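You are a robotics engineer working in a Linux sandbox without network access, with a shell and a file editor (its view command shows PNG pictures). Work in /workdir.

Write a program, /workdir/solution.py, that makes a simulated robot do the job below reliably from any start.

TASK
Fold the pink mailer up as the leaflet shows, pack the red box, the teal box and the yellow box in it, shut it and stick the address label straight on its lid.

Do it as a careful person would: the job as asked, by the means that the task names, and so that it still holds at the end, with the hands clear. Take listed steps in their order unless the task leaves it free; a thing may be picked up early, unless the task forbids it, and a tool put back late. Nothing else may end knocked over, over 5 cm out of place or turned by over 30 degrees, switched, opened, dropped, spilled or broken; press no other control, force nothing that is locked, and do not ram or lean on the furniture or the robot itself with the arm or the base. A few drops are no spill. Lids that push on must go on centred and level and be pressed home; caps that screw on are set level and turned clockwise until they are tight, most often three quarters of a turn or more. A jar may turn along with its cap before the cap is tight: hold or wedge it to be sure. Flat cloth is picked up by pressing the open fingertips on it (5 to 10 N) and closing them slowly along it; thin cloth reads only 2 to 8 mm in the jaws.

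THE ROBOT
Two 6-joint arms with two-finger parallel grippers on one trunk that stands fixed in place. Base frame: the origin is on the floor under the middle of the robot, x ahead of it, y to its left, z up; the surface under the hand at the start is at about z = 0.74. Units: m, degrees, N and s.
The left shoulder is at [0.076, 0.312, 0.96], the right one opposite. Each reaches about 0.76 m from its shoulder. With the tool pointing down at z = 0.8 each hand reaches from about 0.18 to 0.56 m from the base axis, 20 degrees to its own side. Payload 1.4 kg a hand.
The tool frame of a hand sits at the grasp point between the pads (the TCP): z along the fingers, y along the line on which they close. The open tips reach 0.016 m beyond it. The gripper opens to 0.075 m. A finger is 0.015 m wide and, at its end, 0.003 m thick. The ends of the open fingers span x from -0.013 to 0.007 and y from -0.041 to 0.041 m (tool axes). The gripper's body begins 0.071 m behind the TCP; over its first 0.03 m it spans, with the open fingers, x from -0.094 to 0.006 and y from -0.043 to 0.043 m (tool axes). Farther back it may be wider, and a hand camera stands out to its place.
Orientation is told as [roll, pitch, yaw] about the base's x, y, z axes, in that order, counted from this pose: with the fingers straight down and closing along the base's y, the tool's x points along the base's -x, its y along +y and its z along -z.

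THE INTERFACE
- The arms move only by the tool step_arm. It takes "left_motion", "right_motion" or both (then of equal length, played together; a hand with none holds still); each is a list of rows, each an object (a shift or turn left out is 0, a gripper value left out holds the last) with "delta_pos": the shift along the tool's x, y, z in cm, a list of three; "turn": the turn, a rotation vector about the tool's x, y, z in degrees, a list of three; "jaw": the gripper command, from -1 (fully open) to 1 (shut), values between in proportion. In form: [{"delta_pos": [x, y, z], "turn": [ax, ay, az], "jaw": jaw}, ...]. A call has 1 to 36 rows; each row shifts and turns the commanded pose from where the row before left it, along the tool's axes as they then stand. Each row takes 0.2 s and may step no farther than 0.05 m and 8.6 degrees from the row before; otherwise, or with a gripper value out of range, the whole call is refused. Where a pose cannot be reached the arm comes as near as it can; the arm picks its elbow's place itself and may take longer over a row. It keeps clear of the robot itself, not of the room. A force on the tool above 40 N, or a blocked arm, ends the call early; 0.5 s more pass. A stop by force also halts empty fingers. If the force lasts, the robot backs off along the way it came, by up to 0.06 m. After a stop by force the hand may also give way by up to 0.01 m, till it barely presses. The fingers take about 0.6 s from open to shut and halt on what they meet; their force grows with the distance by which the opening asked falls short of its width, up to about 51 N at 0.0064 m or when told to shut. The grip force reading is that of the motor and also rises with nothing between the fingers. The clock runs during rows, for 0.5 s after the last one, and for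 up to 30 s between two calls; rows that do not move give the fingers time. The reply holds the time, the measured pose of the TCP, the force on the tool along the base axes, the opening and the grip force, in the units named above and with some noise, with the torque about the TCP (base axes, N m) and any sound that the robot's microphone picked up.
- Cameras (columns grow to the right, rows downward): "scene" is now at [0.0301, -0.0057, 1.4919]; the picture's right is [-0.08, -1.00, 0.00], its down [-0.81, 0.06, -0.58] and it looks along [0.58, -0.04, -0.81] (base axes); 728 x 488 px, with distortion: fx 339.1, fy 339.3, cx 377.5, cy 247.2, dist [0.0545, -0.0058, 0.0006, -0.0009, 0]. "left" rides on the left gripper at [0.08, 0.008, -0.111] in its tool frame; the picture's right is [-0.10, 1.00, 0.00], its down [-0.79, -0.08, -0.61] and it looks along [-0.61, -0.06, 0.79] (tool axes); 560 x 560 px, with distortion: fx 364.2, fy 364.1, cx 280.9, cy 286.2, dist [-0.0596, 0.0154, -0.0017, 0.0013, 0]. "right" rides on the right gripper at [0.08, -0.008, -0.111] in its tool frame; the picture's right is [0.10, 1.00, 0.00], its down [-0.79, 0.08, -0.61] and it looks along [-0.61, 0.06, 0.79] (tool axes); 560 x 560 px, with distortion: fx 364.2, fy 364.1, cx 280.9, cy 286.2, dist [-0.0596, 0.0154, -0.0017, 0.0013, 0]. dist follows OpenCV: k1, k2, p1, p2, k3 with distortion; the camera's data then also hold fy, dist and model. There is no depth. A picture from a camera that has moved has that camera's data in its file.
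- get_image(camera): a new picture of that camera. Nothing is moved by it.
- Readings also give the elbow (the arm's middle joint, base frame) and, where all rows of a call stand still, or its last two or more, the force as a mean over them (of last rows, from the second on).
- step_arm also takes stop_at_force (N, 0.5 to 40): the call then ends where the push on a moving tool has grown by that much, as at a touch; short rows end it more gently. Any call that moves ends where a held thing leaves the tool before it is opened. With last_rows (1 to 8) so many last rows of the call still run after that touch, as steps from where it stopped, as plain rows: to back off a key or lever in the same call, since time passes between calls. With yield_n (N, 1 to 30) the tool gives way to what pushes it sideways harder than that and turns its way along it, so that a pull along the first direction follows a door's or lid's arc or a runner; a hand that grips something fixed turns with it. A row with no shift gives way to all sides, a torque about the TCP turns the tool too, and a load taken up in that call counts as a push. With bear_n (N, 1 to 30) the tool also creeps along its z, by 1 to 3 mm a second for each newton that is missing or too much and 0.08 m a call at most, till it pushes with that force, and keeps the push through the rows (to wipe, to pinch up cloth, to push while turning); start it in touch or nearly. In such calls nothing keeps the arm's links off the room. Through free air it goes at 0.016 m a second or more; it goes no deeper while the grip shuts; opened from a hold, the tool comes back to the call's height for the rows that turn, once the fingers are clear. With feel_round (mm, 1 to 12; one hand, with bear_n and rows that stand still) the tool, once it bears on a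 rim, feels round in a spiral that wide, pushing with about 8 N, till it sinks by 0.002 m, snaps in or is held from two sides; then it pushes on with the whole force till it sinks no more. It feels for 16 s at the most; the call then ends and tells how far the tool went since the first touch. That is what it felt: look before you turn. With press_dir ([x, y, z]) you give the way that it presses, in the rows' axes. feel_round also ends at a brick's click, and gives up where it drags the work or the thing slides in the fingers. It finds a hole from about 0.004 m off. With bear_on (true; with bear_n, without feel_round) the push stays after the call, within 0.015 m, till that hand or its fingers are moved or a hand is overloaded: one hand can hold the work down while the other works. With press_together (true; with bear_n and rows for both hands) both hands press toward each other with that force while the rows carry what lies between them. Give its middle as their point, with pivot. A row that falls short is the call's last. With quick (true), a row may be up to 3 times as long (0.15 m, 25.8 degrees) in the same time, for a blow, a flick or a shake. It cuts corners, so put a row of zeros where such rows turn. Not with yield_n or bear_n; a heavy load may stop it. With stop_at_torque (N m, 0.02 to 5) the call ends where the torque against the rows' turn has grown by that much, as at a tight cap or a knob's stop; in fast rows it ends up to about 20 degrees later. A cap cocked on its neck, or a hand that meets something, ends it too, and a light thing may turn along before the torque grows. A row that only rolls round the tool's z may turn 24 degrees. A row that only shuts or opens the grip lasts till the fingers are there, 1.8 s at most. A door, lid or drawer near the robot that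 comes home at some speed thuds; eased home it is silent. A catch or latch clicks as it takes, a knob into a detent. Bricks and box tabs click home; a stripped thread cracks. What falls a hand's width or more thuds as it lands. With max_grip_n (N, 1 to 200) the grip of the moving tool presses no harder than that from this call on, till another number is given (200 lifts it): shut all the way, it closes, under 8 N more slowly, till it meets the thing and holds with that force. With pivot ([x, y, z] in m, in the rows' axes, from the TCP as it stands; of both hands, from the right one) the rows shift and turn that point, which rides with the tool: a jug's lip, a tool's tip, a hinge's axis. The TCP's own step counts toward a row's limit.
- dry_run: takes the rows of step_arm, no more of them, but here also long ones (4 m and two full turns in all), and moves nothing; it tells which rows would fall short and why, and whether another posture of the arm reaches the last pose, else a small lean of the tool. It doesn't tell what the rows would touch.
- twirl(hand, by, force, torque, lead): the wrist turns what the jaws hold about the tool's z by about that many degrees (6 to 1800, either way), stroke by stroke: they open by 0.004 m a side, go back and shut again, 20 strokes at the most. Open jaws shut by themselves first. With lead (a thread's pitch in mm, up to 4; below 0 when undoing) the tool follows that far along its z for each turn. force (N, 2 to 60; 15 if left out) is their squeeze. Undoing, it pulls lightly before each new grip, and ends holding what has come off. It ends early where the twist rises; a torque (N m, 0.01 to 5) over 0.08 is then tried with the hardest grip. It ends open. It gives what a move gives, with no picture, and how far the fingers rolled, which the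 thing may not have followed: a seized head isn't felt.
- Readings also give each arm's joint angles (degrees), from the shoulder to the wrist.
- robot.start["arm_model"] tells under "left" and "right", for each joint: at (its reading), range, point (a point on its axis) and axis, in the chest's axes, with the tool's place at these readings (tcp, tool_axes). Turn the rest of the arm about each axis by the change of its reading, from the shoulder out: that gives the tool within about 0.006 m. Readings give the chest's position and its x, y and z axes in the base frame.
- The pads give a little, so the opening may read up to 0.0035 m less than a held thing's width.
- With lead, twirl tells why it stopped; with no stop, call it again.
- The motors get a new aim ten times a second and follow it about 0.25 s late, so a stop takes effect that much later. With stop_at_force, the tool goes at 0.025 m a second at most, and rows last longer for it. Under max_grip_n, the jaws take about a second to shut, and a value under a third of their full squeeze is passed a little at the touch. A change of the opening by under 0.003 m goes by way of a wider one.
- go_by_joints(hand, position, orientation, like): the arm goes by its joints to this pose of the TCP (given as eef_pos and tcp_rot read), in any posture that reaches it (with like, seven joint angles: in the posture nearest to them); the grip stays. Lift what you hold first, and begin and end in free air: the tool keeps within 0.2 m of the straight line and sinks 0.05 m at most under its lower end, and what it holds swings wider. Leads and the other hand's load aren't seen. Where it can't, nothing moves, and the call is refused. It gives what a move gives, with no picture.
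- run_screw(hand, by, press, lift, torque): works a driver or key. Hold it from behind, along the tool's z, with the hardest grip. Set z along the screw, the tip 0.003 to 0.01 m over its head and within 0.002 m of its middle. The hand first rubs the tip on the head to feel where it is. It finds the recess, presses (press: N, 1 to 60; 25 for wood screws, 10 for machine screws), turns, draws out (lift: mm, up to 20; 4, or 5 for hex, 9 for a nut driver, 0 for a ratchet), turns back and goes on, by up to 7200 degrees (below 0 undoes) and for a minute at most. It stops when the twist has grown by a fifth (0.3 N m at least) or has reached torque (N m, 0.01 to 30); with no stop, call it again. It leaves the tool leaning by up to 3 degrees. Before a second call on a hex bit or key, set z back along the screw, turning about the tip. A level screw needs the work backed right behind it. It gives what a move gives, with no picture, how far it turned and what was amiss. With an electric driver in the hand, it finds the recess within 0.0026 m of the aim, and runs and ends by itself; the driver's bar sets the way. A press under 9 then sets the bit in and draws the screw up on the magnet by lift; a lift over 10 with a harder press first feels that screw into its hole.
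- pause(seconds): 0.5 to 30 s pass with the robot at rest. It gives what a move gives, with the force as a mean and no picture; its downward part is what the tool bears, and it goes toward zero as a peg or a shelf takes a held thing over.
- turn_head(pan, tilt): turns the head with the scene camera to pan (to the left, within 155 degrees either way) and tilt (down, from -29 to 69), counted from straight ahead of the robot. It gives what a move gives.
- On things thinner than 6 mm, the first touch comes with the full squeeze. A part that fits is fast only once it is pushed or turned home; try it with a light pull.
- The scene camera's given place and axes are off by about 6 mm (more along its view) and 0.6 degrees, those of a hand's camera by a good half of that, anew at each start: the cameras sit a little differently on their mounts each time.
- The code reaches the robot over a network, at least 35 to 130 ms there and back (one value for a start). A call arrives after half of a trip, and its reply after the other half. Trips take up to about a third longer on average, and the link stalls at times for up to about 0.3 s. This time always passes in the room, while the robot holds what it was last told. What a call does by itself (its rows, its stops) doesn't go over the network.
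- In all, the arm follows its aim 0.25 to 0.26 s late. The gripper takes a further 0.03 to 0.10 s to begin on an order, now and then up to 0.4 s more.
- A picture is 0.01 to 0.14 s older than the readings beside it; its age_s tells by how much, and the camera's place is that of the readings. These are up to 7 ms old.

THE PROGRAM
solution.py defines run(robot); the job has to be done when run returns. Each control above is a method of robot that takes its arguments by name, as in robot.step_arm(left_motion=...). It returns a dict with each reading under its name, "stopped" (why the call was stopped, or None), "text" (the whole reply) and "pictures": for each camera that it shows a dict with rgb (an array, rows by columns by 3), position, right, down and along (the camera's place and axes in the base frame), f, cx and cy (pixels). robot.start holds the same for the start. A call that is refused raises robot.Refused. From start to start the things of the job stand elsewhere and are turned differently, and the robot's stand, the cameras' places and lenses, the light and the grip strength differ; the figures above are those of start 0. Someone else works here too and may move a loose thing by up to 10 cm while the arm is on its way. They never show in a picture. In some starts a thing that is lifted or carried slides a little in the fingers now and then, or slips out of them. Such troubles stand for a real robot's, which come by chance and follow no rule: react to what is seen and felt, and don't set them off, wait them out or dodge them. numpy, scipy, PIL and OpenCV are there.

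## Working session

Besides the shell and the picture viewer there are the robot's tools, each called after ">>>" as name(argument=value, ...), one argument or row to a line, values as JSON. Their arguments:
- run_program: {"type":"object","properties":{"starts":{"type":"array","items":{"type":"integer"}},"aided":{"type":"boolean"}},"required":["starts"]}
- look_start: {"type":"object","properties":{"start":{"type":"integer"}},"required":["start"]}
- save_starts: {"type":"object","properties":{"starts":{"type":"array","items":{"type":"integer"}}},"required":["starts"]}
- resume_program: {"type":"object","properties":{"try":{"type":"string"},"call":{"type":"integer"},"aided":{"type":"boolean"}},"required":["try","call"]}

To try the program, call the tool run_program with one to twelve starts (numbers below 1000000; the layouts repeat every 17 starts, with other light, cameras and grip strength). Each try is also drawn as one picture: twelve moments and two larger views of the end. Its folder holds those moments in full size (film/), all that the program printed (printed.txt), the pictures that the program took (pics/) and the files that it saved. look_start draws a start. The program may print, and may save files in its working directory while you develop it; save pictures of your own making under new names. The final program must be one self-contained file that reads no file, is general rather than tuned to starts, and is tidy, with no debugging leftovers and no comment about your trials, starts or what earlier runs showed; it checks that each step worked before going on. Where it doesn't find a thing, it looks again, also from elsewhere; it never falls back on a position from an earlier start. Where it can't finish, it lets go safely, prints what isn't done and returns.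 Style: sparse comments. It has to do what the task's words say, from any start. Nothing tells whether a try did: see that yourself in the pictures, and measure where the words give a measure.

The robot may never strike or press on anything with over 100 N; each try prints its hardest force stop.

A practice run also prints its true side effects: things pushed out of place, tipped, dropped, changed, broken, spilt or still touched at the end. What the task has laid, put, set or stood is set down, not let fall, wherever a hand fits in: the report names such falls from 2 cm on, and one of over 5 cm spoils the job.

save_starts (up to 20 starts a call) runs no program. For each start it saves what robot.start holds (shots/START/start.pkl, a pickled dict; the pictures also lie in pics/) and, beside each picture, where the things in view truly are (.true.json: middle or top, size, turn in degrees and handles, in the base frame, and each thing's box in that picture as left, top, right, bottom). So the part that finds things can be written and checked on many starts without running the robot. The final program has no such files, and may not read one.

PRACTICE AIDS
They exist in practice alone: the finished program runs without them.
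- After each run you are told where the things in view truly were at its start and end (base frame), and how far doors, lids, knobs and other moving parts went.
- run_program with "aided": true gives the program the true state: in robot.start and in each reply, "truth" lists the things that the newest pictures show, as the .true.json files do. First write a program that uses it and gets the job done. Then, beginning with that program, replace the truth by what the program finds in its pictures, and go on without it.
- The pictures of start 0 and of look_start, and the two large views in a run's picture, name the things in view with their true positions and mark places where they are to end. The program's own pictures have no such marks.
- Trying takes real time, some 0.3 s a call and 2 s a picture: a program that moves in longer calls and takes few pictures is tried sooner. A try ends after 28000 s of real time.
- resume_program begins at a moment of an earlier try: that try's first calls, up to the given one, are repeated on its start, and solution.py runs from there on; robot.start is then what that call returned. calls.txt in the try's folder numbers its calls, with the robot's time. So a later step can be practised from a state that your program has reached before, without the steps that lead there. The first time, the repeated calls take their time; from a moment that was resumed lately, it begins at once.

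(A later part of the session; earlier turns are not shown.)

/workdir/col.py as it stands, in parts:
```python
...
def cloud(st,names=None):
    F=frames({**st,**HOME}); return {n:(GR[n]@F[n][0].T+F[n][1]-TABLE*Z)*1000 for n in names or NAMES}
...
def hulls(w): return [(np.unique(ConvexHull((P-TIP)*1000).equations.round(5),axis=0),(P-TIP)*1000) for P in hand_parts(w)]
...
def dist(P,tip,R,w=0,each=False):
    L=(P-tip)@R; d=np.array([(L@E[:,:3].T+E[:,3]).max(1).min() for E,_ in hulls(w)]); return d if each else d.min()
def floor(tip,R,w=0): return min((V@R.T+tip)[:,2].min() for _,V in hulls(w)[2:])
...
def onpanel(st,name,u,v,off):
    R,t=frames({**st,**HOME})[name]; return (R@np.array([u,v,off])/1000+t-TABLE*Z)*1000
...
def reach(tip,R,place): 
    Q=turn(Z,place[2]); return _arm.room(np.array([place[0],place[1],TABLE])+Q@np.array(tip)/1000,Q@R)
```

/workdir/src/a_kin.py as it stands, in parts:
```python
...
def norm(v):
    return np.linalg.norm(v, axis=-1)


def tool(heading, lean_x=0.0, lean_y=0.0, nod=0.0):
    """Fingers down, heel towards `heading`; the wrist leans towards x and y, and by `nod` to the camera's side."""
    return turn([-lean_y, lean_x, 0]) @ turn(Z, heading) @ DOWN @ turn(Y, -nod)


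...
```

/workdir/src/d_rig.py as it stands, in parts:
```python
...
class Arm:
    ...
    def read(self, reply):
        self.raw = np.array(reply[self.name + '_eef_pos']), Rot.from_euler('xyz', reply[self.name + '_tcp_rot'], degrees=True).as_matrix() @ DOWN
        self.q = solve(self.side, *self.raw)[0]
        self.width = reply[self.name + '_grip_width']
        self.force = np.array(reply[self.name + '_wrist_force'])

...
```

```bash
cd /workdir && cat src/h_fold.py; cat tv.py show.py col.py
```

```text
def arc(radius, deg):
    return np.array([radius * np.cos(np.radians(deg)), 0, radius * np.sin(np.radians(deg))])


def ways(rig, creases, points, arms=None):
    return [Way(Frame(rig, arm, *crease, flip), points) for crease in creases for arm in arms or rig.arms for flip in (1, -1)]


def holds(rig, spots, hands):
    return [Way(Frame(rig, arm), [(*spot, 0, hand)]) for arm in rig.arms for spot in spots for hand in hands]


def press(way, force):
    x, y, _, hand = way.points[0]
    way.frame.go((x, y, 100, hand, SHUT), (x, y, 12), free=True)
    way.frame.go((x, y, 0), (x, y, 0, None, None, (0, 0, -force)), speed=0.05, tag='press')


def release(way):
    x, y = way.points[0][:2]
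    way.frame.go((x, y, 0, None, None, FREE), (x, y, 100), free=True)


def insist(m, point, push, done, most):
    """Pushes harder and harder at a point until done(tip) holds."""
    for force in np.arange(2, most + 1, 1.5):
        m.go((*point, None, None, tuple(np.multiply(push, force))), tag='insist')
        if done(m.tip()):
            return True
    return False


EDGES = {'front': (61.5, [(-56, v, 180) for v in (-45, 45)]), 'flap': (56.2, [(227.3, v, 0) for v in (-35, 35)])}


def pinch_job(rig, name):
    length, creases = EDGES[name]
    return [ways(rig, creases, [(length - 35, 0, 0, (90, 0, 0)), (length + 3, 0, 0), (length - 42, 0, 20, (90, -36, 0))])]


def pinch(m, name):
    """One fingertip bears on the card by the crease, the other grips the free edge and is rolled up with it."""
    rig, arm, length = m.rig, m.arm, EDGES[name][0]
    x = length - 34.5
    m.go((x, 0, 90, (90, 1.5, 0), OPEN), (x, 0, 40), free=True)
    if not look(rig, arm, **{name: 5}):
        return False
    m.go((x, 0, 20), (x, 0, 9), speed=0.05, free=True)
    m.go((x, 0, -1), (x, 0, -1, None, None, (0, 0, -24)), speed=0.04)
    m.go((x, 0, -1, None, length / 1000 - 0.01), wait=3, max_grip_n=20, tag='squeeze')
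    inner = TIP + Y * m.flip * arm.width / 2
    m.go((m.tip()[0] - arm.width * 500, 0, 0, (90, -36, 0), None, (0, 0, -19)), spin=40, max_grip_n=12, point=inner, tag='rolled')
    held = arm.width > length / 1000 - 0.004
    x, _, z = m.local(arm.aim()[0] + arm.aim()[1] @ (TIP - arm.point))
    m.go((x, 0, z, None, arm.width, FREE), (x + 10, 0, z + 12, None, OPEN))
    m.go((x + 15, 0, 60, (90, -10, 0), OPEN), max_grip_n=200, free=True, tag='left it')
    if held:
        rig.mailer[name] = 15
    return held


def raise_edge(rig, name, *later):
    for attempt in range(8):
        way, = arrange(rig, pinch_job(rig, name), *later)
        rig.park(rig.other(way.arm))
        if pinch(way.frame, name):
            return
        if attempt % 2:
            overlook(rig)
    raise Trouble(f'the {name} panel could not be raised')


def front_job(rig):
    sweep = [(76, 0, 5, (90, 18, 0)), (56, 0, 5), *[arc(60, a) - (5, 0, 12) for a in (30, 50)], *[arc(48, a) for a in (70, 95, 120, 140, 158)]]
    return [ways(rig, [(-56, v, 180) for v in (-40, 40)], sweep),
            holds(rig, [(32, v) for v in (-55, 55)], [(h, x, y) for h in (90, -90) for x, y in ((22, 0), (12, 20), (12, -20), (0, 30), (0, -30))])]


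def front_wall(rig):
    raise_edge(rig, 'front', front_job(rig))
    work, hold = arrange(rig, front_job(rig))
    m, (start, *sweep) = work.frame, work.points
    m.go((76, 0, 60, start[3], SHUT), free=True)
    press(hold, 12)
    look(rig, m.arm, front=8)
    m.go(start, speed=0.08, free=True)
    for p in sweep:
        m.go(p, speed=0.08, tag='sweep')
    insist(m, sweep[-1], (-0.3, 0, -1), lambda p: bearing(p[::2] - [0, 2]) > 152, 7)
    m.go((-40, 0, 45, None, None, FREE), (10, 0, 78), (50, 0, 90), tag='back')
    release(hold)
    rig.mailer['front'] = 83
    overlook(rig, front=10, **{side + 'front ear': 15 for side in 'LR'})


SCOOP = [(224, 0, 10, (90, 25, 0), 0.036), (193, 0, 11), (185, 0, 50), (166, 0, 97, (90, 25, 0, 22))]
LIFT = [(deg, (90, lean, 0, 22)) for deg, lean in ((30, 25), (48, 22), (66, 15), (85, 5), (104, -4))]
BEHIND = [(190, 0, 175, (90, 25, 0, 22), SHUT), (212, 0, 125), (205, 0, 60, (90, 30, 0)), (180, 0, 14, (90, 33, 0)), (135, 0, 12), (60, 0, 32), arc(48, 68)]
OVER = [(*arc(48, 85), (90, 30, 0)), arc(48, 100), (*arc(48, 120), (90, 20, 0)), arc(48, 140), arc(48, 158)]


def back_job(rig):
    return [ways(rig, [(56, v, 0) for v in (-40, 0, 40)], SCOOP + [(*arc(208, deg), hand) for deg, hand in LIFT] + BEHIND + OVER),
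            holds(rig, [(-5, v) for v in (-55, 55)], [(h, x, y) for h in (90, -90) for x, y in ((-20, 0), (-19, 20), (-19, -20))])]


def tuck_flap(rig):
    raise_edge(rig, 'flap', back_job(rig))


def back_wall(rig):
    """Scoops up the flap, pulls lid and back wall upright by it, then pushes the wall over from behind."""
    work, hold = arrange(rig, back_job(rig))
    m, (start, *scoop) = work.frame, SCOOP
    m.go((start[0], 0, 60, *start[3:]), free=True)
    press(hold, 11)
    look(rig, m.arm, flap=8)
    m.go(start, speed=0.08, free=True)
    m.go(*scoop, speed=0.08, tag='scoop')
    m.go((176, 0, 91, None, SHUT), wait=3, tag='grip')
    for deg, hand in LIFT:
        m.go((*arc(norm(m.tip()[::2]), deg), hand, None, tuple(arc(2, deg))), speed=0.1)
    radius = norm(m.tip()[::2])
    m.go((*arc(radius, 85), (90, 8, 0, 22), None, FREE), (*arc(radius, 68), (90, 20, 0, 22)))
    m.go((*arc(radius, 68), None, 0.03), arc(radius + 50, 62), tag='off')
    rig.mailer.update(back=40, lid=2, flap=4)
    look(rig, back=10, lid=10, flap=10)
    m.go(*BEHIND[:4], free=True, tag='behind')
    for p in BEHIND[4:]:
        m.go(p, speed=0.08, tag='up')
    for p in OVER[:4]:
        m.go((*p, None, None)[:5] + ((-1.5, 0, 0),), speed=0.08, tag='up')
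    rig.view()
    x, y = hold.points[0][:2]
    m.go((*OVER[3], None, None, (0, 0, -5)), tag='lean')
    hold.frame.go((x, y, 3, None, None, FREE), (x - 30, y, 75), (x - 140, y, 110), tag='gone')
    for p in OVER[-1:]:
        m.go(p, speed=0.08, tag='over')
    insist(m, OVER[-1], (-0.3, 0, -1), lambda p: bearing(p[::2] - [0, 2]) > 152, 7)
    rig.view()
    m.go((-35, 0, 40, None, None, FREE), (10, 0, 50, (90, 30, 0)), (70, 0, 60), (90, 0, 140), tag='back')
    rig.mailer.update(back=83, lid=3, flap=4)
    rig.move({m.arm: [(m.arm.aim()[0] + 0.07 * Z,)], hold.arm: [(hold.arm.aim()[0] + 0.07 * Z,)]})
    overlook(rig, back=10, lid=10, flap=10, **{side + 'back ear': 15 for side in 'LR'})
import pickle,glob,sys,os,json,time
for f in sorted(glob.glob('/workdir/src/*.py')):
    exec(compile(open(f).read(),f,'exec'))
np.set_printoptions(precision=4,suppress=True,linewidth=200)
def draw(v,S,fit=None,sc=1):
    im=cv2.resize(v.rgb[:,:,::-1].copy(),None,fx=sc,fy=sc,interpolation=cv2.INTER_CUBIC); e=None if fit is None else fit.e
    cs,_=cv2.findContours(cv2.resize(v.hidden,None,fx=sc,fy=sc),cv2.RETR_LIST,cv2.CHAIN_APPROX_NONE); cv2.drawContours(im,cs,-1,(0,200,200),1)
    for p in v.project(rim(S)[0],e): cv2.circle(im,tuple(np.clip((p+.5)*sc,-9999,9999).astype(int).tolist()),1,(255,80,0),-1)
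    if fit is not None and fit.count:
        for p,r in zip(fit.edges[1],fit.edges[3]): cv2.circle(im,tuple(((p+.5)*sc).astype(int).tolist()),1,(0,255,0) if abs(r)<2 else (0,0,255),-1)
    return im
def sheet(ims,cols,sc=1,path='/workdir/tmp/a.png'):
    ims=[cv2.resize(i,None,fx=sc,fy=sc,interpolation=cv2.INTER_AREA) for i in ims]; H=max(i.shape[0] for i in ims); W=max(i.shape[1] for i in ims)
    ims=[cv2.copyMakeBorder(i,0,H-i.shape[0],0,W-i.shape[1],cv2.BORDER_CONSTANT) for i in ims]
    while len(ims)%cols: ims.append(np.zeros_like(ims[0]))
    cv2.imwrite(path,np.vstack([np.hstack(ims[k:k+cols]) for k in range(0,len(ims),cols)]))
def load(run,n):
    d=pickle.load(open(glob.glob(f'/workdir/runs/{run}*/v{n:03d}.pkl')[0],'rb')); v=View.__new__(View); v.__dict__.update(d)
    v.rgb=cv2.imdecode(d['rgb'],1); v.hidden=cv2.imdecode(d['hidden'],0); v.log=np.log(cv2.GaussianBlur(v.rgb.astype(np.float32),(0,0),0.7)+3); v.red=v.log[...,0]-v.log[...,1]; return v
TN={'front':'front wall','back':'back wall','lid':'lid','flap':'tuck flap'}
for n,w in (('L','left '),('R','right ')): TN.update({n+'front ear':w+'front ear',n+'back ear':w+'back ear',n+'outer':w+'outer wall',n+'top':w+'wall top',n+'inner':w+'inner wall',n+'wing':w+'lid wing'})
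def tstate(v): return {**v.state,**{k:v.truth[t]['now'] for k,t in TN.items() if t in v.truth}}
def shot(s):
    st=pickle.load(open(f'/workdir/shots/{s}/start.pkl','rb')); v=View(st['pictures']['scene']); arms=Arm('left',st),Arm('right',st); v.hide(arms[0].parts()+arms[1].parts())
    T={t['name']:t for t in (lambda j: j if isinstance(j,list) else j.get('things',j))(json.load(open(glob.glob(f'/workdir/shots/{s}/pics/*scene.true.json')[0])))}
    return v,T
exec(open('/workdir/tv.py').read())
# show.py run cols scale n...   (scene views are cropped about the mailer); n with 'o' draws the model
a=sys.argv; ims=[]
for n in a[4:]:
    v=load(a[1],int(n.rstrip('ot'))); im=draw(v,tstate(v) if n[-1]=='t' else v.state) if n[-1] in 'ot' else v.rgb[:,:,::-1].copy()
    if v.cam=='scene':
        c=v.project(np.array([v.state['x'],v.state['y'],0.8])).astype(int); x=int(np.clip(c[0]-140,0,448)); y=int(np.clip(c[1]-160,0,208)); im=cv2.resize(im[y:y+280,x:x+280],(560,560),interpolation=cv2.INTER_CUBIC)
    cv2.putText(im,n+' '+v.cam,(4,22),0,0.8,(0,255,255),2); ims.append(im)
sheet(ims,int(a[2]),float(a[3]))
exec(open('/workdir/plan.py').read())
from scipy.spatial import ConvexHull
from functools import lru_cache
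def _grid(name):
    sh=np.array(PANELS[name][3],np.float32); lo,hi=sh.min(0),sh.max(0)
    g=[(u,v) for u in np.arange(lo[0],hi[0],8) for v in np.arange(lo[1],hi[1],8) if cv2.pointPolygonTest(sh,(float(u),float(v)),False)>0]
    e=[a+(b-a)*k for a,b in zip(sh,np.roll(sh,-1,0)) for k in np.arange(0,1,4/max(4,norm(b-a)))]
    return np.c_[np.array(g+e),np.zeros(len(g)+len(e))]/1000
GR={n:_grid(n) for n in NAMES}
def cloud(st,names=None):
    F=frames({**st,**HOME}); return {n:(GR[n]@F[n][0].T+F[n][1]-TABLE*Z)*1000 for n in names or NAMES}
@lru_cache(None)
def hulls(w): return [(np.unique(ConvexHull((P-TIP)*1000).equations.round(5),axis=0),(P-TIP)*1000) for P in hand_parts(w)]
PN=['tipA','tipB','midA','midB','rootA','rootB','body','motor','cam','strut']
def dist(P,tip,R,w=0,each=False):
    L=(P-tip)@R; d=np.array([(L@E[:,:3].T+E[:,3]).max(1).min() for E,_ in hulls(w)]); return d if each else d.min()
def floor(tip,R,w=0): return min((V@R.T+tip)[:,2].min() for _,V in hulls(w)[2:])
def report(st,pt,w=0,lim=12,skip=('base',)):
    tip=np.array(pt[:3],float); R=tool(*pt[3]); out=[]
    for n,P in cloud(st).items():
        if n in skip or P[:,2].max()<3: continue
        d=dist(P,tip,R,w,True)
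        if d.min()<lim: out.append(f'{n}:{PN[d.argmin()]}{d.min():.0f}')
    return f'floor{floor(tip,R,w):.0f} '+' '.join(out)
def onpanel(st,name,u,v,off):
    R,t=frames({**st,**HOME})[name]; return (R@np.array([u,v,off])/1000+t-TABLE*Z)*1000
_arm=layout(11).left
def reach(tip,R,place): 
    Q=turn(Z,place[2]); return _arm.room(np.array([place[0],place[1],TABLE])+Q@np.array(tip)/1000,Q@R)
```

```bash
cd /workdir && ls runs/056*/ runs/056*/film | head -50; tail -40 runs/056*/printed.txt; cat plan.py fake.py
```

```text
runs/056_start11/:
calls.txt
film
film.png
pics
printed.txt
solution.py
v032.pkl
v033.pkl
v034.pkl
v035.pkl
v036.pkl
v037.pkl
v038.pkl
v039.pkl
v040.pkl

runs/056_start11/film:
00_153s.png
01_161s.png
02_170s.png
03_180s.png
04_190s.png
05_194s.png
06_205s.png
07_210s.png
08_217s.png
09_217s.png
10_218s.png
11_218s.png
resumed after tuck_flap
goal [410 60 -80] 8.4 14.73 12
carry left [-58 -45 0] 1 (0, 0, 100, (90, 0, 0), 0.05) 25
   look 32 [-2.8 -2.5 -0.4] F88 F15 LFE-22 RFE-0 140 0.84
led      l c [-96 -53 34] d [-0.5 1.6 -1.3] e [-0 -0 -0] w 1.3 F [2 1 -0] | M413,60,-81 FW90 LFE-23 RFE-23
   look 33 [2.3 1.2 -0.1] F88 F15 LFE-23 RFE0 299 0.88
   ways (np.int64(2), np.int64(6)) 14.19
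press    l c [-5 55 0] d [-2.4 -0.9 -0.2] e [0 0 0] w 0 F [-1 -1 14] | M413,60,-81 FW88 LFE-23 TF15
   look 34 [-1.3 1.2 0] F88 F16 LFE-23 RFE0 107 0.87
scoop    r c [222 -40 97] d [3.5 3.8 0.7] e [1 -1 -0] w 36.5 F [2 2 0] | M413,61,-81 BW14 FW88 LFE-23 LID12 TF26
grip     r c [232 -40 91] d [-1.7 3.3 1.9] e [1 0 -0] w 1.1 F [-1 1 0] | M413,60,-81 BW13 FW88 LFE-23 LID13 TF38
off      r c [176 -40 225] d [-0.8 1.2 0.3] e [1 0 0] w 30.1 F [-0 -0 -2] | M413,59,-81 BW39 FW88 LFE-23 RFE-23
   look 35 [1.2 -2.8 -0.2] F88 B39 LID1 F3 LFE-23 RFE1 200 0.79
behind   r c [237 -40 14] d [0 0 0] e [0 0 0] w 0 F [0 -0 0] | M413,59,-81 BW39 FW88 LFE-23
up       r c [191 -40 12] d [-0.4 -1.3 0.3] e [-0 0 0] w 0 F [0 1 -0] | M413,59,-81 BW39 FW88 LFE-23
up       r c [116 -40 32] d [-0.2 0.9 -1] e [-0 0 0] w 0 F [0 -2 -1] | M413,59,-81 BW59 FW88 LFE-23 LID2
up       r c [74 -40 44] d [1.8 0.7 -0.9] e [-0 0 -0] w 0 F [-1 -0 -1] | M413,59,-81 BW75 FW88 LFE-23 LID3
up       r c [60 -40 48] d [-2 -0.5 0.5] e [0 1 0] w 0 F [1 -2 1] | M413,59,-81 BW87 FW88 LFE-23 LID2
up       r c [48 -40 47] d [-0.3 0 1.1] e [0 0 0] w 0 F [1 -0 1] | M413,59,-81 BW100 FW88 LFE-23 LID2
up       r c [32 -40 42] d [-0.5 1.4 2.7] e [0 1 0] w 0 F [3 -2 0] | M413,59,-81 BW118 FW88 LFE-23 LLW-2
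up       r c [19 -40 31] d [4.3 1.4 8.5] e [0 -0 -0] w 0 F [6 -3 2] | M413,59,-81 BW128 FW88 LFE-23 LLW-5 LID-14
lean     r c [19 -40 31] d [6.5 1.8 6.3] e [0 -1 -0] w 0 F [2 0 6] | M413,59,-81 BW128 FW88 LFE-23 LLW-5 LID-15
gone     l c [-145 55 110] d [-1.6 0.8 -3] e [0 0 -0] w 0 F [0 1 -1] | M414,62,-82 BW133 FW86 LFE-23 LID-2 RFE-23 TF-2
over     r c [11 -40 18] d [7.3 2.5 4.6] e [1 -1 -0] w 0 F [4 -4 7] | M414,62,-82 BW144 FW86 RBE-4 RFE-23 TF-2
insist   r c [11 -40 18] d [-0.5 2.9 5.4] e [1 0 -0] w 0 F [1 0 5] | M413,69,-82 BW144 FW86 LFE-23 RBE-7 RFE-23 TF-2
back     r c [146 -40 140] d [0 0.9 2.1] e [0 0 -0] w 0 F [-1 -0 -1] | M409,77,-86 BW75 FW86 LFE-23 RFE-23 TF-2
   look 38 [-3.2 18 -5.4] F87 B74 LID2 F22 LFE-23 RFE1 LBE-13 RBE0 208 0.59
   look 39 [-3.8 17.9 -5.3] F86 B74 LID2 F21 LFE-23 RFE1 LBE-2 RBE1 192 0.57
TROUBLE the mailer is out of sight or out of shape
exec(open('/workdir/fake.py').read())
LEAF=[(.82,.28),(.72,.19),(.76,.23),(.74,.205),(.71,.19),(.79,.228),(.685,.19),(.68,.19),(.79,.28),(.67,.19),(.76,.225),(.755,.225),(.64,.19),(.69,.2),(.72,.2),(.74,.215),(.675,.19)]
LAY="0: .481,-.059,-25|.509,.276,90|.445,-.393,-78; 1: .379,-.101,-36|.404,.207,90|.387,-.503,-103; 2: .495,.086,-100|.458,.32,80|.432,-.351,-75; 3: .494,-.256,114|.433,.105,110|.422,-.557,-69; 4: .356,-.003,14|.463,.267,87|.398,-.38,-82; 5: .427,-.176,-20|.439,.16,90|.467,-.48,-98; 6: .328,-.182,-9|.57,.146,90|.383,-.497,-77; 7: .344,-.25,-21|.444,.123,90|.365,-.507,-122; 8: .443,-.156,28|.492,.183,100|.518,-.495,-97; 9: .345,-.153,-16|.318,.267,160|.392,-.471,-122; 10: .449,.056,38|.425,.351,72|.462,-.295,-72; 11: .423,.003,-33|.447,.285,95|.436,-.399,-88; 12: .298,-.154,15|.358,.154,78|.309,-.462,-119; 13: .332,-.24,37|.385,.148,100|.384,-.503,-126; 14: .376,-.178,2|.347,.261,13|.404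,-.51,-96; 15: .394,-.113,-2|.595,.209,76|.43,-.518,-83; 16: .419,-.205,102|.487,.187,90|.387,-.444,-104"
LAY=[[np.array(eval(p)) for p in l.split(':')[1].split('|')] for l in LAY.split(';')]
def layout(s):
    p,R=np.array([.23,.33,.976]),tool(0); rig=Rig(Fake([dict(name='left',sent=(p,R),width=0),dict(name='right',sent=(p*[1,-1,1],R),width=0)],False))
    m,b,f=LAY[s]; rig.mailer=dict(zip('xya',m))
    def box(c,a,h): q=(GRID[...,:2]-c)@turn(Z,a)[:2,:2]; return (abs(q)<h).all(-1)
    fc=f[:2]+unit(f[2]+90)[:2]*0.035; fm=np.any([box(fc+(fc-[.03,0])*k,f[2],[.06,.06]) for k in (0,.05,.11)],0)
    rig.table=Table(LEAF[s][1],[(.035,box(b[:2],b[2],[.065,.135])),(.08,fm),(.3,GRID[...,0]>LEAF[s][0])]); return rig
def tryjobs(rig,*jobs):
    here=place_of(rig.mailer); sc=margins(jobs[0],here[None]).max()
    if sc>9: return f'stay{sc:3.0f}'
    g=best_place(rig,jobs); sp=slide(rig,g)[1]; rig.mailer.update(zip('xya',g)); return f'({sc:.0f})>{g[0]*1000:.0f},{g[1]*1000:.0f},{g[2]:.0f} m{margins(jobs[0],g[None]).max():.0f} s{sp:.0f}'
def why(way,place):
    tips,Q=spread(way.tips,np.array([place],float)); R=Q[0]@way.axes; q,st=solve(way.arm.side,tips[0]-R@TIP,R)
    m=np.minimum(q-LOW,HIGH-q)
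    print(way.arm.name,way.frame.flip,way.frame.at[:2],' '.join(f"{'s' if s+5<x.min() else x.argmin()}:{min(s+5,x.min()):.0f}" for x,s in zip(m,st)), 'tot',way.margin(np.array([place],float)).round())
def amap(rig,job,amin=-180):
    P=corners(np.arange(0.29,0.5,0.015),np.arange(-0.32,0.13,0.02),np.arange(-180,180,10)); ok=standing(rig,P)>8; P=P[ok]; sc=margins(job,P).max((1,2))
    print(' | '.join(f"{a}: {sc[k].max():.0f}@{P[k][sc[k].argmax()][0]*1000:.0f},{P[k][sc[k].argmax()][1]*1000:.0f} n{(sc[k]>9).sum()}" for a in range(-180,180,10) for k in [P[:,2]==a] if k.any() and sc[k].max()>0))
exec(open('/workdir/tv.py').read())
def note(*a): print(*a)
class Fake:
    def __init__(s,arms,verbose=True): s.P={a['name']:list(a['sent']) for a in arms}; s.W={a['name']:a['width'] for a in arms}; s.start=s.reply(); s.verbose=verbose
    def reply(s):
        r={'stopped':None,'text':''}
        for n,(p,R) in s.P.items(): r.update({n+'_eef_pos':p,n+'_tcp_rot':Rot.from_matrix(R@DOWN).as_euler('xyz',degrees=True),n+'_grip_width':s.W[n],n+'_wrist_force':[0,0,0]})
        return r
    def step_arm(s,**k):
        for n in s.P:
            for i,row in enumerate(k.get(n+'_motion',[])):
                p,R=s.P[n]; s.P[n]=[p+R@row['delta_pos']/100,R@turn(row['turn'])]; s.W[n]=(1-row['jaw'])/2*OPEN
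                if s.verbose==n: print(n,i+1,(s.P[n][0]*1000).round(),solve(1 if n=='left' else -1,*s.P[n])[0].round(1))
        return s.reply()
def fake(run,stage,verbose=False):
    st=[pickle.loads(v) for v in pickle.load(open(glob.glob(f'/workdir/runs/{run}*/state.pkl')[0],'rb')).values()]
    name,d,arms=[x for x in st if x[0]==stage][0]; rig=Rig(Fake(arms,verbose)); rig.__dict__.update(d); rig.table=Table.__new__(Table); rig.table.__dict__.update(d['table'])
    for a,x in zip(rig.arms,arms): a.__dict__.update(x)
    return rig
```

View /workdir/start0/pics/000_scene.png

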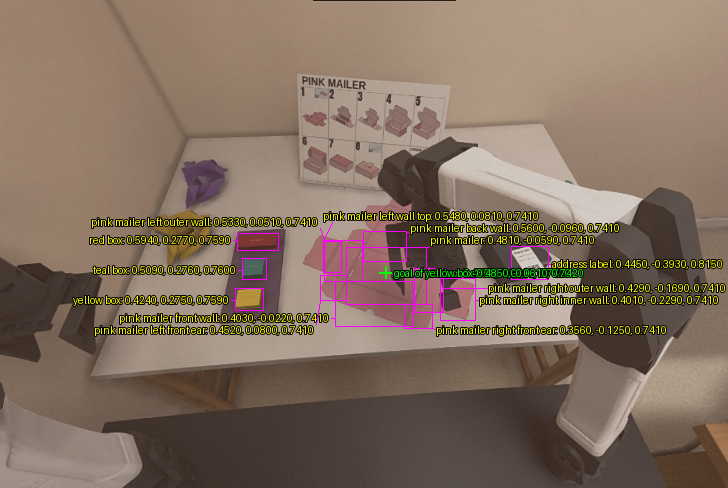

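```bash
cd /workdir && cat > t.py <<'E'
exec(open('/workdir/col.py').read())
import itertools
H=[(h,lx,ly) for h in range(-180,180,15) for lx in (-40,-30,-20,-10,0,10) for ly in (-10,0,10,20,30,40)]
RS=[tool(*h) for h in H]
def search(ear,thetas,r=40,z=12,place=(0.38,-0.05,0)):
    S=[]
    for th in thetas:
        st={'front':87,'back':80,'lid':2,'L'+ear+' ear':th}
        if ear=='front': st['Lback ear']=78
        u=(56+z)*(1 if ear=='back' else -1)
        tip=onpanel(st,'L'+ear+' ear',u,88.5+r,-4)
        C=cloud(st); E=C['L'+ear+' ear']; E=E[E[:,2]>z+22]
        P=np.vstack([p for n,p in C.items() if p[:,2].max()>5 and n[0]!='R' and n!='L'+ear+' ear'])
        row=[]
        for R in RS:
            f=floor(tip,R); rm=reach(tip,R,place)
            row.append((dist(P,tip,R),dist(E,tip,R),f,rm) if f>25 and rm>0 else (-9,-9,f,rm))
        row=np.array(row); S.append((tip,row))
    sc=np.array([np.min([row[:,0],row[:,1]*3+8,(row[:,2]-25),row[:,3],np.full(len(row),16)],0) for _,row in S])
    A=np.array(RS); ang=np.degrees(np.arccos(np.clip((np.einsum('aij,bij->ab',A,A)-1)/2,-1,1)))
    for lam in (0.03,0.12):
        cost=np.exp(-sc/5)*20; D=cost[0]; back=[]
        for c in cost[1:]:
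            M=D[:,None]+lam*ang+(ang>36)*99; back.append(M.argmin(0)); D=M.min(0)+c
        k=[D.argmin()]
        for b in back[::-1]: k.append(b[k[-1]])
        print(ear,lam)
        for th,(tip,row),i in zip(thetas,S,k[::-1]): print('  ',th,tip.round(),H[i],row[i].round())
search('back',[-20,10,40,70,100,130,155]); search('front',[-35,0,30,60,90,125,155],z=20)
E
time python3 t.py
```

```text
back 0.03
   -20 [ 75. 125.  10.] (-105, -30, 10) [ 3.  7. 28. 49.]
   10 [ 55. 129.  13.] (-105, -20, 0) [ 8.  2. 33. 52.]
   40 [ 36. 122.  17.] (-105, -30, 20) [10.  1. 33. 43.]
   70 [ 22. 106.  19.] (-135, -10, 40) [14.  0. 33. 20.]
   100 [19. 85. 20.] (-135, -10, 30) [12.  3. 37. 23.]
   130 [25. 66. 18.] (-120, -10, 20) [15.  3. 39. 41.]
   155 [38. 54. 16.] (-90, -20, 0) [15.  5. 39. 57.]
back 0.12
   -20 [ 75. 125.  10.] (-105, -30, 10) [ 3.  7. 28. 49.]
   10 [ 55. 129.  13.] (-105, -30, 10) [10.  3. 32. 51.]
   40 [ 36. 122.  17.] (-105, -30, 20) [10.  1. 33. 43.]
   70 [ 22. 106.  19.] (-135, -10, 40) [14.  0. 33. 20.]
   100 [19. 85. 20.] (-135, -10, 30) [12.  3. 37. 23.]
   130 [25. 66. 18.] (-135, -10, 30) [13.  8. 36. 25.]
   155 [38. 54. 16.] (-135, -10, 30) [10.  7. 34. 25.]
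front 0.03
   -35 [-83. 119.  19.] (60, -30, 20) [28.  1. 36. 16.]
   0 [-61. 128.  21.] (60, -30, 10) [25.  4. 39. 22.]
   30 [-41. 125.  22.] (60, -30, 10) [30.  8. 40. 24.]
   60 [-24. 112.  22.] (60, -30, 10) [26.  5. 41. 24.]
   90 [-17.  92.  23.] (60, -20, 20) [16.  4. 40. 25.]
   125 [-22.  69.  23.] (75, 0, 20) [19.  3. 37. 11.]
   155 [-37.  54.  22.] (75, 10, 20) [14.  4. 35. 12.]
front 0.12
   -35 [-83. 119.  19.] (60, -30, 20) [28.  1. 36. 16.]
   0 [-61. 128.  21.] (60, -20, 20) [24.  3. 37. 27.]
   30 [-41. 125.  22.] (60, -20, 20) [29.  7. 38. 28.]
   60 [-24. 112.  22.] (60, -20, 20) [26.  5. 39. 28.]
   90 [-17.  92.  23.] (60, -20, 20) [16.  4. 40. 25.]
   125 [-22.  69.  23.] (75, 0, 20) [19.  3. 37. 11.]
   155 [-37.  54.  22.] (75, 10, 20) [14.  4. 35. 12.]
real	0m9.131s
user	0m8.984s
sys	0m0.131s
```

```bash
cd /workdir && cat >> col.py <<'E'
@lru_cache(None)
def skin(w):
    out=[]
    for _,V in hulls(w):
        for s in ConvexHull(V).simplices:
            a,b,c=V[s]; n=int(max(norm(a-b),norm(a-c),norm(b-c))/14)+1
            out+=[a+(b-a)*i/n+(c-a)*j/n for i in range(n+1) for j in range(n+1-i)]
    return np.unique((np.array(out)/6).round(),axis=0)*6
def hand(tip,R,w=0): return skin(w)@R.T+tip
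E
cat > t.py <<'E'
exec(open('/workdir/col.py').read())
H=[(h,lx,ly) for h in range(-120,121,15) for lx in (-30,-20,-10,0,10) for ly in (-10,0,10,20,30,40)]
RS=[tool(*h) for h in H]
def search(ear,thetas,HOLD,r=40,z=12,place=(0.38,-0.05,0)):
    S=[]
    for th in thetas:
        st={'front':87,'back':80,'lid':2,'L'+ear+' ear':th}
        if ear=='front': st['Lback ear']=78
        u=(56+z)*(1 if ear=='back' else -1)
        tip=onpanel(st,'L'+ear+' ear',u,88.5+r,-6)
        C=cloud(st); E=C['L'+ear+' ear']; E=E[E[:,2]>z+22]
        P=np.vstack([p for n,p in C.items() if p[:,2].max()>5 and n[0]!='R' and n!='L'+ear+' ear'])
        row=[]
        for R in RS:
            K=hand(tip,R); out=np.maximum(240-K[:,1],K[:,2]-80).min(); f=floor(tip,R); rm=reach(tip,R,place)
            row.append((dist(P,tip,R),dist(E,tip,R),out,rm,dist(HOLD,tip,R)) if f>15 and rm>0 and out>0 else (-9,-9,out,rm,0))
        row=np.array(row); S.append((tip,row))
    sc=np.array([np.min([row[:,0],row[:,1]*3+8+(10 if th<90 or ear=='front' else 0),row[:,2],row[:,3],row[:,4]-8,np.full(len(row),16)],0) for th,(_,row) in zip(thetas,S)])
    A=np.array(RS); ang=np.degrees(np.arccos(np.clip((np.einsum('aij,bij->ab',A,A)-1)/2,-1,1)))
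    for lam in (0.05,):
        cost=np.exp(-sc/5)*20; D=cost[0]; back=[]
        for c in cost[1:]:
            M=D[:,None]+lam*ang+(ang>36)*99; back.append(M.argmin(0)); D=M.min(0)+c
        k=[D.argmin()]
        for b in back[::-1]: k.append(b[k[-1]])
        print(ear,D.min())
        for th,(tip,row),i in zip(thetas,S,k[::-1]): print('  ',th,tip.round(),H[i],row[i].round())
for hh in ((90,0,-20),(-90,0,-25)):
    print(hh); HOLD=hand(np.array([-58,-55,32.]),tool(*hh))
    search('back',[-15,10,40,70,100,130,155],HOLD,r=42); search('front',[-35,0,30,60,90,125,155],HOLD,z=20)
E
time python3 t.py
```

```text
(90, 0, -20)
back 20.637779766278776
   -15 [ 74. 128.  10.] (-120, -30, 20) [ 8.  5. 19. 33. 45.]
   10 [ 57. 131.  13.] (-90, -30, 10) [17.  3. 16. 55. 43.]
   40 [ 36. 125.  17.] (-90, -30, 10) [18. -0. 20. 52. 38.]
   70 [ 21. 109.  19.] (-105, -20, 20) [24. -2. 20. 51. 28.]
   100 [16. 87. 20.] (-120, -10, 30) [22.  2. 11. 38. 26.]
   130 [23. 66. 19.] (-120, 0, 40) [ 8.  6.  9. 37. 30.]
   155 [35. 53. 17.] (-105, -20, 40) [13. 11. 17. 49. 19.]
front 10.46239419740838
   -35 [-85. 118.  19.] (0, -10, 30) [26. -1. 25. 36. 99.]
   0 [-63. 128.  20.] (0, -10, 30) [ 31.  -1.  18.  40. 108.]
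   30 [-42. 126.  22.] (0, -10, 30) [ 27.  -0.  20.  45. 107.]
   60 [-25. 114.  22.] (0, -20, 20) [24.  2. 45. 45. 88.]
   90 [-17.  94.  23.] (0, -20, 20) [15.  7. 62. 50. 70.]
   125 [-21.  70.  23.] (0, -20, 20) [13. -2. 84. 53. 47.]
   155 [-35.  55.  22.] (0, -10, 20) [ 9. -2. 98. 62. 32.]
(-90, 0, -25)
back 14.63654405372716
   -15 [ 74. 128.  10.] (-120, -30, 20) [ 8.  5. 19. 33. 75.]
   10 [ 57. 131.  13.] (-90, -30, 10) [17.  3. 16. 55. 61.]
   40 [ 36. 125.  17.] (-90, -30, 10) [18. -0. 20. 52. 62.]
   70 [ 21. 109.  19.] (-105, -30, 20) [13. -0. 16. 43. 61.]
   100 [16. 87. 20.] (-105, -30, 20) [11.  3. 20. 46. 56.]
   130 [23. 66. 19.] (-105, -20, 20) [16.  5. 34. 58. 47.]
   155 [35. 53. 17.] (-105, -20, 20) [13. 10. 41. 58. 39.]
front 9.529351590003854
   -35 [-85. 118.  19.] (60, -20, 0) [33. -1. 22. 15. 88.]
   0 [-63. 128.  20.] (60, -20, 0) [23.  1. 16. 19. 87.]
   30 [-42. 126.  22.] (60, -20, 0) [27.  5. 19. 22. 81.]
   60 [-25. 114.  22.] (60, -20, 0) [24. -0. 25. 22. 66.]
   90 [-17.  94.  23.] (60, -10, 10) [16.  2. 26. 25. 53.]
   125 [-21.  70.  23.] (75, 0, 30) [18.  7. 20. 14. 63.]
   155 [-35.  55.  22.] (75, 10, 30) [15.  6. 35. 14. 53.]
real	0m19.283s
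user	0m19.293s
sys	0m0.075s
```

```bash
cd /workdir && cat > t.py <<'E'
exec(open('/workdir/col.py').read())
H=[(h,lx,ly) for h in range(-120,121,15) for lx in (-30,-20,-10,0,10) for ly in (-10,0,10,20,30,40)]
RS=[tool(*h) for h in H]
def near(P,tip,R):
    L=(P-tip)@R; d=np.min([(L@E[:,:3].T+E[:,3]).max(1) for E,_ in hulls(0)[:7]],0); return d.min(),P[d.argmin()]
def search(ear,thetas,HOLD,r=40,z=12,place=(0.38,-0.05,0),ring=(250,80)):
    S=[]
    for th in thetas:
        st={'front':87,'back':80,'lid':2,'L'+ear+' ear':th}
        if ear=='front': st['Lback ear']=78
        u=(56+z)*(1 if ear=='back' else -1)
        C=cloud(st); E=C['L'+ear+' ear']
        P=np.vstack([p for n,p in C.items() if p[:,2].max()>5 and n[0]!='R' and n!='L'+ear+' ear'])
        row=[]; tips=[onpanel(st,'L'+ear+' ear',u,88.5+r,-o) for o in (4,8,12,16)]
        for R in RS:
            for k,tip in enumerate(tips):
                d,c=near(E,tip,R)
                if d>1.5: break
            K=hand(tip,R); out=np.maximum(ring[0]-K[:,1],K[:,2]-ring[1]).min(); f=floor(tip,R); rm=reach(tip,R,place)
            row.append((dist(P,tip,R),c[2],out,rm,dist(HOLD,tip,R),*tip) if f>15 and rm>0 and out>-10 and d>1.5 else (-9,-9,out,rm,0,*tip))
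        S.append(np.array(row))
    sc=np.array([np.min([row[:,0],(45-row[:,1])+(50 if th<90 or ear=='front' else 0),row[:,2]+10,row[:,3],row[:,4]-8,np.full(len(row),16)],0) for th,row in zip(thetas,S)])
    A=np.array(RS); ang=np.degrees(np.arccos(np.clip((np.einsum('aij,bij->ab',A,A)-1)/2,-1,1)))
    for lam in (0.05,):
        cost=np.exp(-sc/5)*20; D=cost[0]; back=[]
        for c in cost[1:]:
            M=D[:,None]+lam*ang+(ang>36)*99; back.append(M.argmin(0)); D=M.min(0)+c
        k=[D.argmin()]
        for b in back[::-1]: k.append(b[k[-1]])
        print(ear,D.min())
        for th,row,i in zip(thetas,S,k[::-1]): print('  ',th,H[i],row[i].round())
HOLD=hand(np.array([-58,-55,32.]),tool(-90,0,-25))
search('back',[-15,10,40,70,100,130,155],HOLD,r=40); search('back',[-15,10,40,70,100,130,155],HOLD,r=40,ring=(240,35)); search('front',[-35,0,30,60,90,125,155],HOLD,r=36,z=20)
E
time python3 t.py
```

```text
back 14.362971054594961
   -15 (0, 10, 40) [ 16.  42.  13.  38. 142.  80. 124.   9.]
   10 (0, -20, 40) [ 15.  26.   7.  56. 138.  67. 131.  11.]
   40 (0, -20, 40) [ 16.  23.  10.  52. 142.  42. 127.  15.]
   70 (15, -30, 40) [ 23.  25.   9.  39. 119.  24. 110.  19.]
   100 (30, -30, 40) [ 19.  18.  15.  38. 114.  19.  85.  20.]
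   130 (45, -30, 40) [ 10.  23.  29.  38. 109.  25.  66.  18.]
   155 (60, -30, 30) [10. 13. 47. 24. 68. 38. 54. 16.]
back 12.644830951205169
   -15 (15, 0, 40) [ 18.  42.   5.  49. 149.  83. 123.   8.]
   10 (15, -10, 40) [ 18.  38.  11.  52. 145.  67. 131.  11.]
   40 (15, -10, 40) [ 16.  30.  15.  53. 126.  39. 124.  16.]
   70 (30, -20, 40) [ 22.  26.  10.  47. 129.  24. 110.  19.]
   100 (45, -30, 40) [ 16.  26.  10.  37. 124.  19.  85.  20.]
   130 (45, -30, 40) [ 10.  23.  19.  38. 109.  25.  66.  18.]
   155 (60, -30, 30) [10. 13. 37. 24. 68. 38. 54. 16.]
front 8.012320541863415
   -35 (15, -30, -10) [ 20.  51.  94.  49.  80. -91. 109.  19.]
   0 (15, -30, -10) [ 25.  56.  79.  48.  90. -73. 124.  20.]
   30 (15, -20, 10) [ 31.  47.  41.  42. 114. -53. 128.  21.]
   60 (15, -20, 10) [ 16.  39.  53.  49.  98. -30. 113.  22.]
   90 (15, -20, 10) [ 17.  61.  64.  53.  91. -21. 100.  23.]
   125 (15, -20, 10) [ 16.  59.  82.  57.  78. -18.  81.  23.]
   155 (0, -10, 10) [ 15.  54. 124.  63.  66. -27.  63.  22.]
real	0m11.660s
user	0m11.636s
sys	0m0.084s
```

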